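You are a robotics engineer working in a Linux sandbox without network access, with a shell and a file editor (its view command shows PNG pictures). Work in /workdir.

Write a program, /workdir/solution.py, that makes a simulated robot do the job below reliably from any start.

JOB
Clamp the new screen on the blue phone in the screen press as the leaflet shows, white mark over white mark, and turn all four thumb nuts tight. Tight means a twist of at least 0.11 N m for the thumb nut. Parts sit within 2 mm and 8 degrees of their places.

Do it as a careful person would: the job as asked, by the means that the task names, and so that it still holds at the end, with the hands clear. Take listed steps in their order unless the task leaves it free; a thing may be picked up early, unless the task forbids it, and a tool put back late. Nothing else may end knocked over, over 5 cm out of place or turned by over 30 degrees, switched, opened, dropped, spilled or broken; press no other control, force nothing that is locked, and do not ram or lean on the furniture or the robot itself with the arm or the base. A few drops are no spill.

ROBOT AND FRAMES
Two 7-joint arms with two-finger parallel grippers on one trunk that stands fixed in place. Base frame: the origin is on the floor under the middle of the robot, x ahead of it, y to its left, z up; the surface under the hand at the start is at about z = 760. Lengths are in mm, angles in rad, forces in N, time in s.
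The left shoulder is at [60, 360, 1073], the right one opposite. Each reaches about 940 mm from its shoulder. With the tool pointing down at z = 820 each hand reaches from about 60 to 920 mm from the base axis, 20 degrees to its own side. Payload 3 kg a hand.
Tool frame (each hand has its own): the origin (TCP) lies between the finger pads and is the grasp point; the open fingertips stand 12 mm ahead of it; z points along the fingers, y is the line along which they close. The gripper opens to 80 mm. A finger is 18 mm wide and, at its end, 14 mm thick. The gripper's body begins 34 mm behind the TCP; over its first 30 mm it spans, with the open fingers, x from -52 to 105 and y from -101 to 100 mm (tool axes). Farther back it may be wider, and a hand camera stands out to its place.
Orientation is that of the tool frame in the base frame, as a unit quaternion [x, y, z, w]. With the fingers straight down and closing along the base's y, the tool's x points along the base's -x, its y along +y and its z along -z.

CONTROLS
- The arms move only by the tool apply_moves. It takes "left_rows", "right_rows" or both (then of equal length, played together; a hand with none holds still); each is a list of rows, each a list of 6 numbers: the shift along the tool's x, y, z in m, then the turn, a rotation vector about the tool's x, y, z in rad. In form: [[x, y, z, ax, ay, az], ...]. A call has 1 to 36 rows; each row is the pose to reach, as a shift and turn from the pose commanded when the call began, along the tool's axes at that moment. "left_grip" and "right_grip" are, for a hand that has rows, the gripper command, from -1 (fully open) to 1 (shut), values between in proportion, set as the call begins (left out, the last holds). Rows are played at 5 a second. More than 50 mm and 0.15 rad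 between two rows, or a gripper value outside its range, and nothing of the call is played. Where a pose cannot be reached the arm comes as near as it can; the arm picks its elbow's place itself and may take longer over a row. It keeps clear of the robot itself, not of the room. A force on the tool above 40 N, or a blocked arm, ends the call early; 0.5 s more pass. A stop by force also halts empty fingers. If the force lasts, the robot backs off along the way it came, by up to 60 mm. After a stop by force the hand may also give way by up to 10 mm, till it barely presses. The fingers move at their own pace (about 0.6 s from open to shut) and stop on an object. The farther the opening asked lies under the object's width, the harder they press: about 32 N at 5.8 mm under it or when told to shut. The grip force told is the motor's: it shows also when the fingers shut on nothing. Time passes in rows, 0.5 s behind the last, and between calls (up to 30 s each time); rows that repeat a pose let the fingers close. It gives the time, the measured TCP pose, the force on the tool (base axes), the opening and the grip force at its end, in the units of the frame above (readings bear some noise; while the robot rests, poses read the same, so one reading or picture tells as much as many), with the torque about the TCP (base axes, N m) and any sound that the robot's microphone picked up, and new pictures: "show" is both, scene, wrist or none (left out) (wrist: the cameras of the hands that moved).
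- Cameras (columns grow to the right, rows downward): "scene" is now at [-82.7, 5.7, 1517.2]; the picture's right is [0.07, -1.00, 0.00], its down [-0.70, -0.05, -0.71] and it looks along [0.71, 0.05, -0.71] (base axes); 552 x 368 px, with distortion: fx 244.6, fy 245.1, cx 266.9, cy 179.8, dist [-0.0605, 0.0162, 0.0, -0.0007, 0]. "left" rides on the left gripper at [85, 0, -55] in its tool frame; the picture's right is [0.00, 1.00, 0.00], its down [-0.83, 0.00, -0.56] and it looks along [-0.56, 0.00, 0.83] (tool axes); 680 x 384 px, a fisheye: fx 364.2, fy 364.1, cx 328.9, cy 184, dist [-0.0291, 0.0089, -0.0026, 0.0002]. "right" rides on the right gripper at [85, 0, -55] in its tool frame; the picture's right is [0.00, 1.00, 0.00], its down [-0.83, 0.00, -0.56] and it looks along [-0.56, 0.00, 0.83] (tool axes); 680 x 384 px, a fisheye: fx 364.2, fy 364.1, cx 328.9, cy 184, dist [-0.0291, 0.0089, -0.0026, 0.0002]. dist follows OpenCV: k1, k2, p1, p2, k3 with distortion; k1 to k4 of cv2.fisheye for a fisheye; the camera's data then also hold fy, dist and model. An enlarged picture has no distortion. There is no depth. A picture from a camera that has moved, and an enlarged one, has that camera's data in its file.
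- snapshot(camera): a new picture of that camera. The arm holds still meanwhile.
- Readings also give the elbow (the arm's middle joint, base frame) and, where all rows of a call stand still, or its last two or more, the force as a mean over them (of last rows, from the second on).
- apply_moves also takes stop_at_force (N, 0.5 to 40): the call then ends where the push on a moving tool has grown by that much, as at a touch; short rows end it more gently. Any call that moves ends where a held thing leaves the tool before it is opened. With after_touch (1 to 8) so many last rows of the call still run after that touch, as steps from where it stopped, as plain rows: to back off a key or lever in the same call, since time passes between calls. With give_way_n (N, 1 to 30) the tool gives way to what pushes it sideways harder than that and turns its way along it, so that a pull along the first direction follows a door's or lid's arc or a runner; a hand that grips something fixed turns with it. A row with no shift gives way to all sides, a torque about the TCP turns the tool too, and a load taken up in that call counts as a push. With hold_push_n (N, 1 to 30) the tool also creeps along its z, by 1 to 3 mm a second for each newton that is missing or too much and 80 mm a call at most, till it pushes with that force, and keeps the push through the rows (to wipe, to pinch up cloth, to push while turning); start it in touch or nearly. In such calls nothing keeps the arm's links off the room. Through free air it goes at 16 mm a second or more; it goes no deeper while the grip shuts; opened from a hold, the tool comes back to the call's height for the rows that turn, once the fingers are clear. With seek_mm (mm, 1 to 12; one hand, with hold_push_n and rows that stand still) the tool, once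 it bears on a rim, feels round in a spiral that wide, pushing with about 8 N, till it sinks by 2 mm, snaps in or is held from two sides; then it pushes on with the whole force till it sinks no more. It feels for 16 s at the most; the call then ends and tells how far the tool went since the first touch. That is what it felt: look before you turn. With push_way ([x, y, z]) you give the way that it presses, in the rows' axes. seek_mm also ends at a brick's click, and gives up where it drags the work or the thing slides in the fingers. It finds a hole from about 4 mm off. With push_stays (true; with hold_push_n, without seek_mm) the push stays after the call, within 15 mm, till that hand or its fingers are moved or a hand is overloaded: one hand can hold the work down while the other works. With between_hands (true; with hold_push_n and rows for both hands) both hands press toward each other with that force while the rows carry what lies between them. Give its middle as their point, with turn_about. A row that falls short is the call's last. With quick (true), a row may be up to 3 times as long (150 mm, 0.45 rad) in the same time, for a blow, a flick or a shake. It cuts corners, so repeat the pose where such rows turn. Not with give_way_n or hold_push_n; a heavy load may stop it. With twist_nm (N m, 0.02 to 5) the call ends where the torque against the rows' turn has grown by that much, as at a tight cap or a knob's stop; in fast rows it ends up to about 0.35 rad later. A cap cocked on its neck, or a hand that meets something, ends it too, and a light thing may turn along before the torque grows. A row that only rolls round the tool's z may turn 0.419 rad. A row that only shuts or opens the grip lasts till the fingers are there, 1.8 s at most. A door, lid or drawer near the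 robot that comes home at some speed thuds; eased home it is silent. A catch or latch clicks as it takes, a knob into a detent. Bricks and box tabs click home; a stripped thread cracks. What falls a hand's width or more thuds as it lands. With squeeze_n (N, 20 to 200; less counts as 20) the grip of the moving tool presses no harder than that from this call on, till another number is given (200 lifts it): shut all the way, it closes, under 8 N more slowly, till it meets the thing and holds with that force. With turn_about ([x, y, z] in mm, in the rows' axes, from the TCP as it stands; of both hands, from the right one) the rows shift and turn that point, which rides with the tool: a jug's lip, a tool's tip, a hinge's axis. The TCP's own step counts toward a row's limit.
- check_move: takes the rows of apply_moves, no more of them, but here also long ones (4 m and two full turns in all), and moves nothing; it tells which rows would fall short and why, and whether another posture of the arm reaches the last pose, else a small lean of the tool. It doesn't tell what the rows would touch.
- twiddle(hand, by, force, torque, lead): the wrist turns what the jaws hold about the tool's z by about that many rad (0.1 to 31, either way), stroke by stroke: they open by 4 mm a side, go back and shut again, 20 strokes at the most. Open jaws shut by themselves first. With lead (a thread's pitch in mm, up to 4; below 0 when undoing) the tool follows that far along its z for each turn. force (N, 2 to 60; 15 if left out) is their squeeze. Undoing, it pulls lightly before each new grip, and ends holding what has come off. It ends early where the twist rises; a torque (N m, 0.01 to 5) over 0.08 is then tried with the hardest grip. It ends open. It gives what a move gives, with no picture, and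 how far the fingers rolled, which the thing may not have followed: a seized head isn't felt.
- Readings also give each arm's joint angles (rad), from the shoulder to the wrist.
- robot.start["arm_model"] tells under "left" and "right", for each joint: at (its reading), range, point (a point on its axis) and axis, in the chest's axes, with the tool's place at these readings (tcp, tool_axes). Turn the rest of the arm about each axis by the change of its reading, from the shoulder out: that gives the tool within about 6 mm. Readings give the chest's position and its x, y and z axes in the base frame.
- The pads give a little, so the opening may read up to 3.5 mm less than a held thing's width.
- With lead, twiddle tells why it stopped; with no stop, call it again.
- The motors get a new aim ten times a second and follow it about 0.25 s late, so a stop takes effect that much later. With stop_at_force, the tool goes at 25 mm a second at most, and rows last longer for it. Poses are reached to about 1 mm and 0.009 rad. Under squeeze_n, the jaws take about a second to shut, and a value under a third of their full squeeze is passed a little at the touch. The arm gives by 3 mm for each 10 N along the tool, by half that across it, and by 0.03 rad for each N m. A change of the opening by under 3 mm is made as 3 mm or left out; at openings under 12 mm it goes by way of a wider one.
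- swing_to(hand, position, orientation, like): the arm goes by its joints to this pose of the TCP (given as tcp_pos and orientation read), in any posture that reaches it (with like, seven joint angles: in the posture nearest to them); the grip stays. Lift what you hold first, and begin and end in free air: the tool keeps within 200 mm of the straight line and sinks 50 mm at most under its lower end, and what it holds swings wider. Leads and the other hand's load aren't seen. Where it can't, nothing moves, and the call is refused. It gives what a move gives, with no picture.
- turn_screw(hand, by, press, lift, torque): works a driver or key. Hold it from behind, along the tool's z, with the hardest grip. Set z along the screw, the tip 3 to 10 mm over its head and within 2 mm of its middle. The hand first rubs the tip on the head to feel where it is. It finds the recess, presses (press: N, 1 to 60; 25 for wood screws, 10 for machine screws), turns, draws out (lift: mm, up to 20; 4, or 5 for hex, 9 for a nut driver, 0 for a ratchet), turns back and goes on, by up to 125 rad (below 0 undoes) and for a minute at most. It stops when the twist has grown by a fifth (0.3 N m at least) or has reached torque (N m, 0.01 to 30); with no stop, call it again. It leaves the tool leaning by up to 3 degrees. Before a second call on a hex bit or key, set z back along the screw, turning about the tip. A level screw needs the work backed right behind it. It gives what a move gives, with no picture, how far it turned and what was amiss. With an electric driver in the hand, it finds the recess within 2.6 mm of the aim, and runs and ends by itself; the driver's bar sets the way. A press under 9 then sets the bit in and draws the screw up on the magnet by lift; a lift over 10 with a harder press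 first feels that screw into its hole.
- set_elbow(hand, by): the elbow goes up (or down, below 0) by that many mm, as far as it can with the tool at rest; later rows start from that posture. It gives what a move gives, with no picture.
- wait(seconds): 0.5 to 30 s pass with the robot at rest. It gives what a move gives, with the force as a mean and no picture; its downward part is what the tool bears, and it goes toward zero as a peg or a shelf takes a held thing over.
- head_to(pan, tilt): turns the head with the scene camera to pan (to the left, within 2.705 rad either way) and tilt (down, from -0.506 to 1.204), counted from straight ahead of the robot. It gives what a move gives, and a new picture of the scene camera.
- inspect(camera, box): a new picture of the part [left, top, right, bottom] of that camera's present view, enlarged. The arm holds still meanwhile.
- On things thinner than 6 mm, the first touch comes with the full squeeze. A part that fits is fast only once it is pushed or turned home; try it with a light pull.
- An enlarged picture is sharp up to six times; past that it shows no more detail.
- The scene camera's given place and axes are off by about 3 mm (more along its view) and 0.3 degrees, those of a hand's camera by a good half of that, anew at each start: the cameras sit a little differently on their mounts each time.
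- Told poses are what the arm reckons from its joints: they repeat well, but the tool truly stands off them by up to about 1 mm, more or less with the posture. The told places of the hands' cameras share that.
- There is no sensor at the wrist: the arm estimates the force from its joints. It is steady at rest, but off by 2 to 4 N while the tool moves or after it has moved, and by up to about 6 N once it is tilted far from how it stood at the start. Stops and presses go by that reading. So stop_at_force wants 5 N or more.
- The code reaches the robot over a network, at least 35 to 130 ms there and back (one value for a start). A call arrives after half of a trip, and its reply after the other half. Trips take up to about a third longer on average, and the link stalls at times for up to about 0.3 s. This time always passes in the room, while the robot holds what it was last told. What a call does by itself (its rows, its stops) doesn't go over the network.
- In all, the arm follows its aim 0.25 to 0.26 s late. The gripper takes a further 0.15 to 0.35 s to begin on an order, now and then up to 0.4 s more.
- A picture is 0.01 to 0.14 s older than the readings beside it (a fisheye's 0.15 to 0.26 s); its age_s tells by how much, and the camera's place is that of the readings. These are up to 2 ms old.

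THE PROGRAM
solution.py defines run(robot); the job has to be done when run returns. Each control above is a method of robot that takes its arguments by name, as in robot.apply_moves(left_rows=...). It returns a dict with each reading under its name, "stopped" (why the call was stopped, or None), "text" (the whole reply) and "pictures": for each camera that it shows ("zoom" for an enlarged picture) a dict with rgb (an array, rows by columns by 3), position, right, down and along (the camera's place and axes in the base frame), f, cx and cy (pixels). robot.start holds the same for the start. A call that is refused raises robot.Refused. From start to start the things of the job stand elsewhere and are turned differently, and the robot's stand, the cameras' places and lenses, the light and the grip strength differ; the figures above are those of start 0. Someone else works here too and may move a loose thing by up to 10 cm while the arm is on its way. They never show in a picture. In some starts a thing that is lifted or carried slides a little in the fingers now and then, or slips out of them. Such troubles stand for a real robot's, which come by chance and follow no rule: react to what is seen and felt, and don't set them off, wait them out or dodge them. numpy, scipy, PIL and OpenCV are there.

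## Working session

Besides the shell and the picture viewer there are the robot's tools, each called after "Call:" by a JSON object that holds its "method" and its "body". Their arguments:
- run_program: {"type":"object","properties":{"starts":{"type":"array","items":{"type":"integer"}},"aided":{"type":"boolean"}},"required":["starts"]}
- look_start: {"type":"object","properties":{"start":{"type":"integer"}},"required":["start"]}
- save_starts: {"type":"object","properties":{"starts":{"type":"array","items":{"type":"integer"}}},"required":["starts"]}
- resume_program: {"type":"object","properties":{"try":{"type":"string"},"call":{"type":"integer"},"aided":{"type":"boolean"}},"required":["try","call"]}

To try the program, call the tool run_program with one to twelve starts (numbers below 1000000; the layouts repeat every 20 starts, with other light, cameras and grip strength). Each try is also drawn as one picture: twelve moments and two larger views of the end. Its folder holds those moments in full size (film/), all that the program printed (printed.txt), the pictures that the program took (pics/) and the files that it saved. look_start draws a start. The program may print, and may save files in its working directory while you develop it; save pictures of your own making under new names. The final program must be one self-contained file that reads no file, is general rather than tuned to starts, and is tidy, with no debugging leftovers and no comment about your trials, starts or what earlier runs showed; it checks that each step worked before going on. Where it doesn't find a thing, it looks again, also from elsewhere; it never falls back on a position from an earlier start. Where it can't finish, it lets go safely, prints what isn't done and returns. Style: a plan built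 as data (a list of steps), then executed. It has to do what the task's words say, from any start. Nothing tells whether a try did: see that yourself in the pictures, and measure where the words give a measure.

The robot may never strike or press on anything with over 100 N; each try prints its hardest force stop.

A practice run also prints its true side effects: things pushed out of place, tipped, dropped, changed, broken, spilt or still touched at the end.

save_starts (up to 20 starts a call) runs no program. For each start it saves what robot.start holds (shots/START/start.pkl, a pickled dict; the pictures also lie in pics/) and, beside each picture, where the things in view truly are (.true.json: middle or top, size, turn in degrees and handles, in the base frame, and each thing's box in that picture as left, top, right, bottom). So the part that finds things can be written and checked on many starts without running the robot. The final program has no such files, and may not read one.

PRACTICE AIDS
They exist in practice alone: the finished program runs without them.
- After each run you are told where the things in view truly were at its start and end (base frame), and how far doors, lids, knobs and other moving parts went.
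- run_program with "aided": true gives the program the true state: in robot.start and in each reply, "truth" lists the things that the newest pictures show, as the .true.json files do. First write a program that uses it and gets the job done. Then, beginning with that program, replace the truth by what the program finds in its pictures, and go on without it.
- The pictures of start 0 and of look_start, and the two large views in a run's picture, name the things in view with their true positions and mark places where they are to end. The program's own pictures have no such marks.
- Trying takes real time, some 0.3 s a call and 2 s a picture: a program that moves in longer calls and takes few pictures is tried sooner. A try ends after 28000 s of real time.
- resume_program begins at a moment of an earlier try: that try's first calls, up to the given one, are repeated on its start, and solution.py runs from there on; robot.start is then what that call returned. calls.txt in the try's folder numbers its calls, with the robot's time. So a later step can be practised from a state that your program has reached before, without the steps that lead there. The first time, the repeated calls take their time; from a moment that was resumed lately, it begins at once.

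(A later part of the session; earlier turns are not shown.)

View /workdir/pics/end.png

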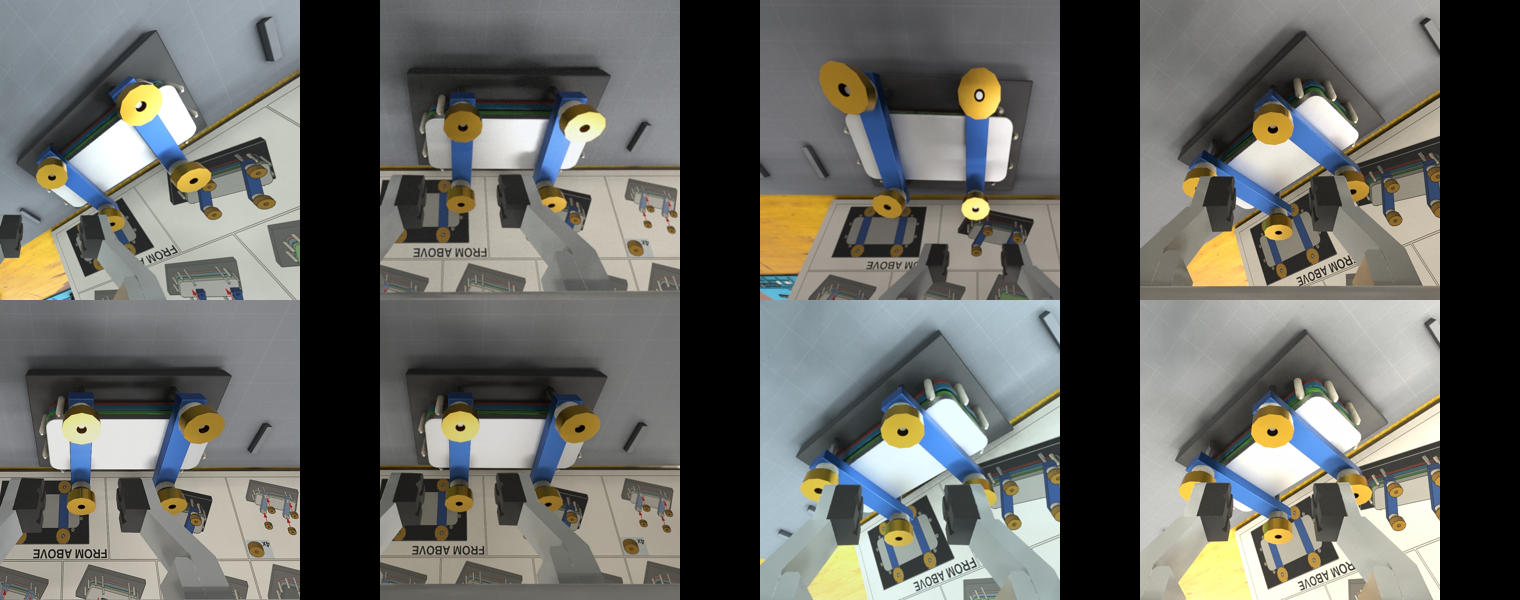

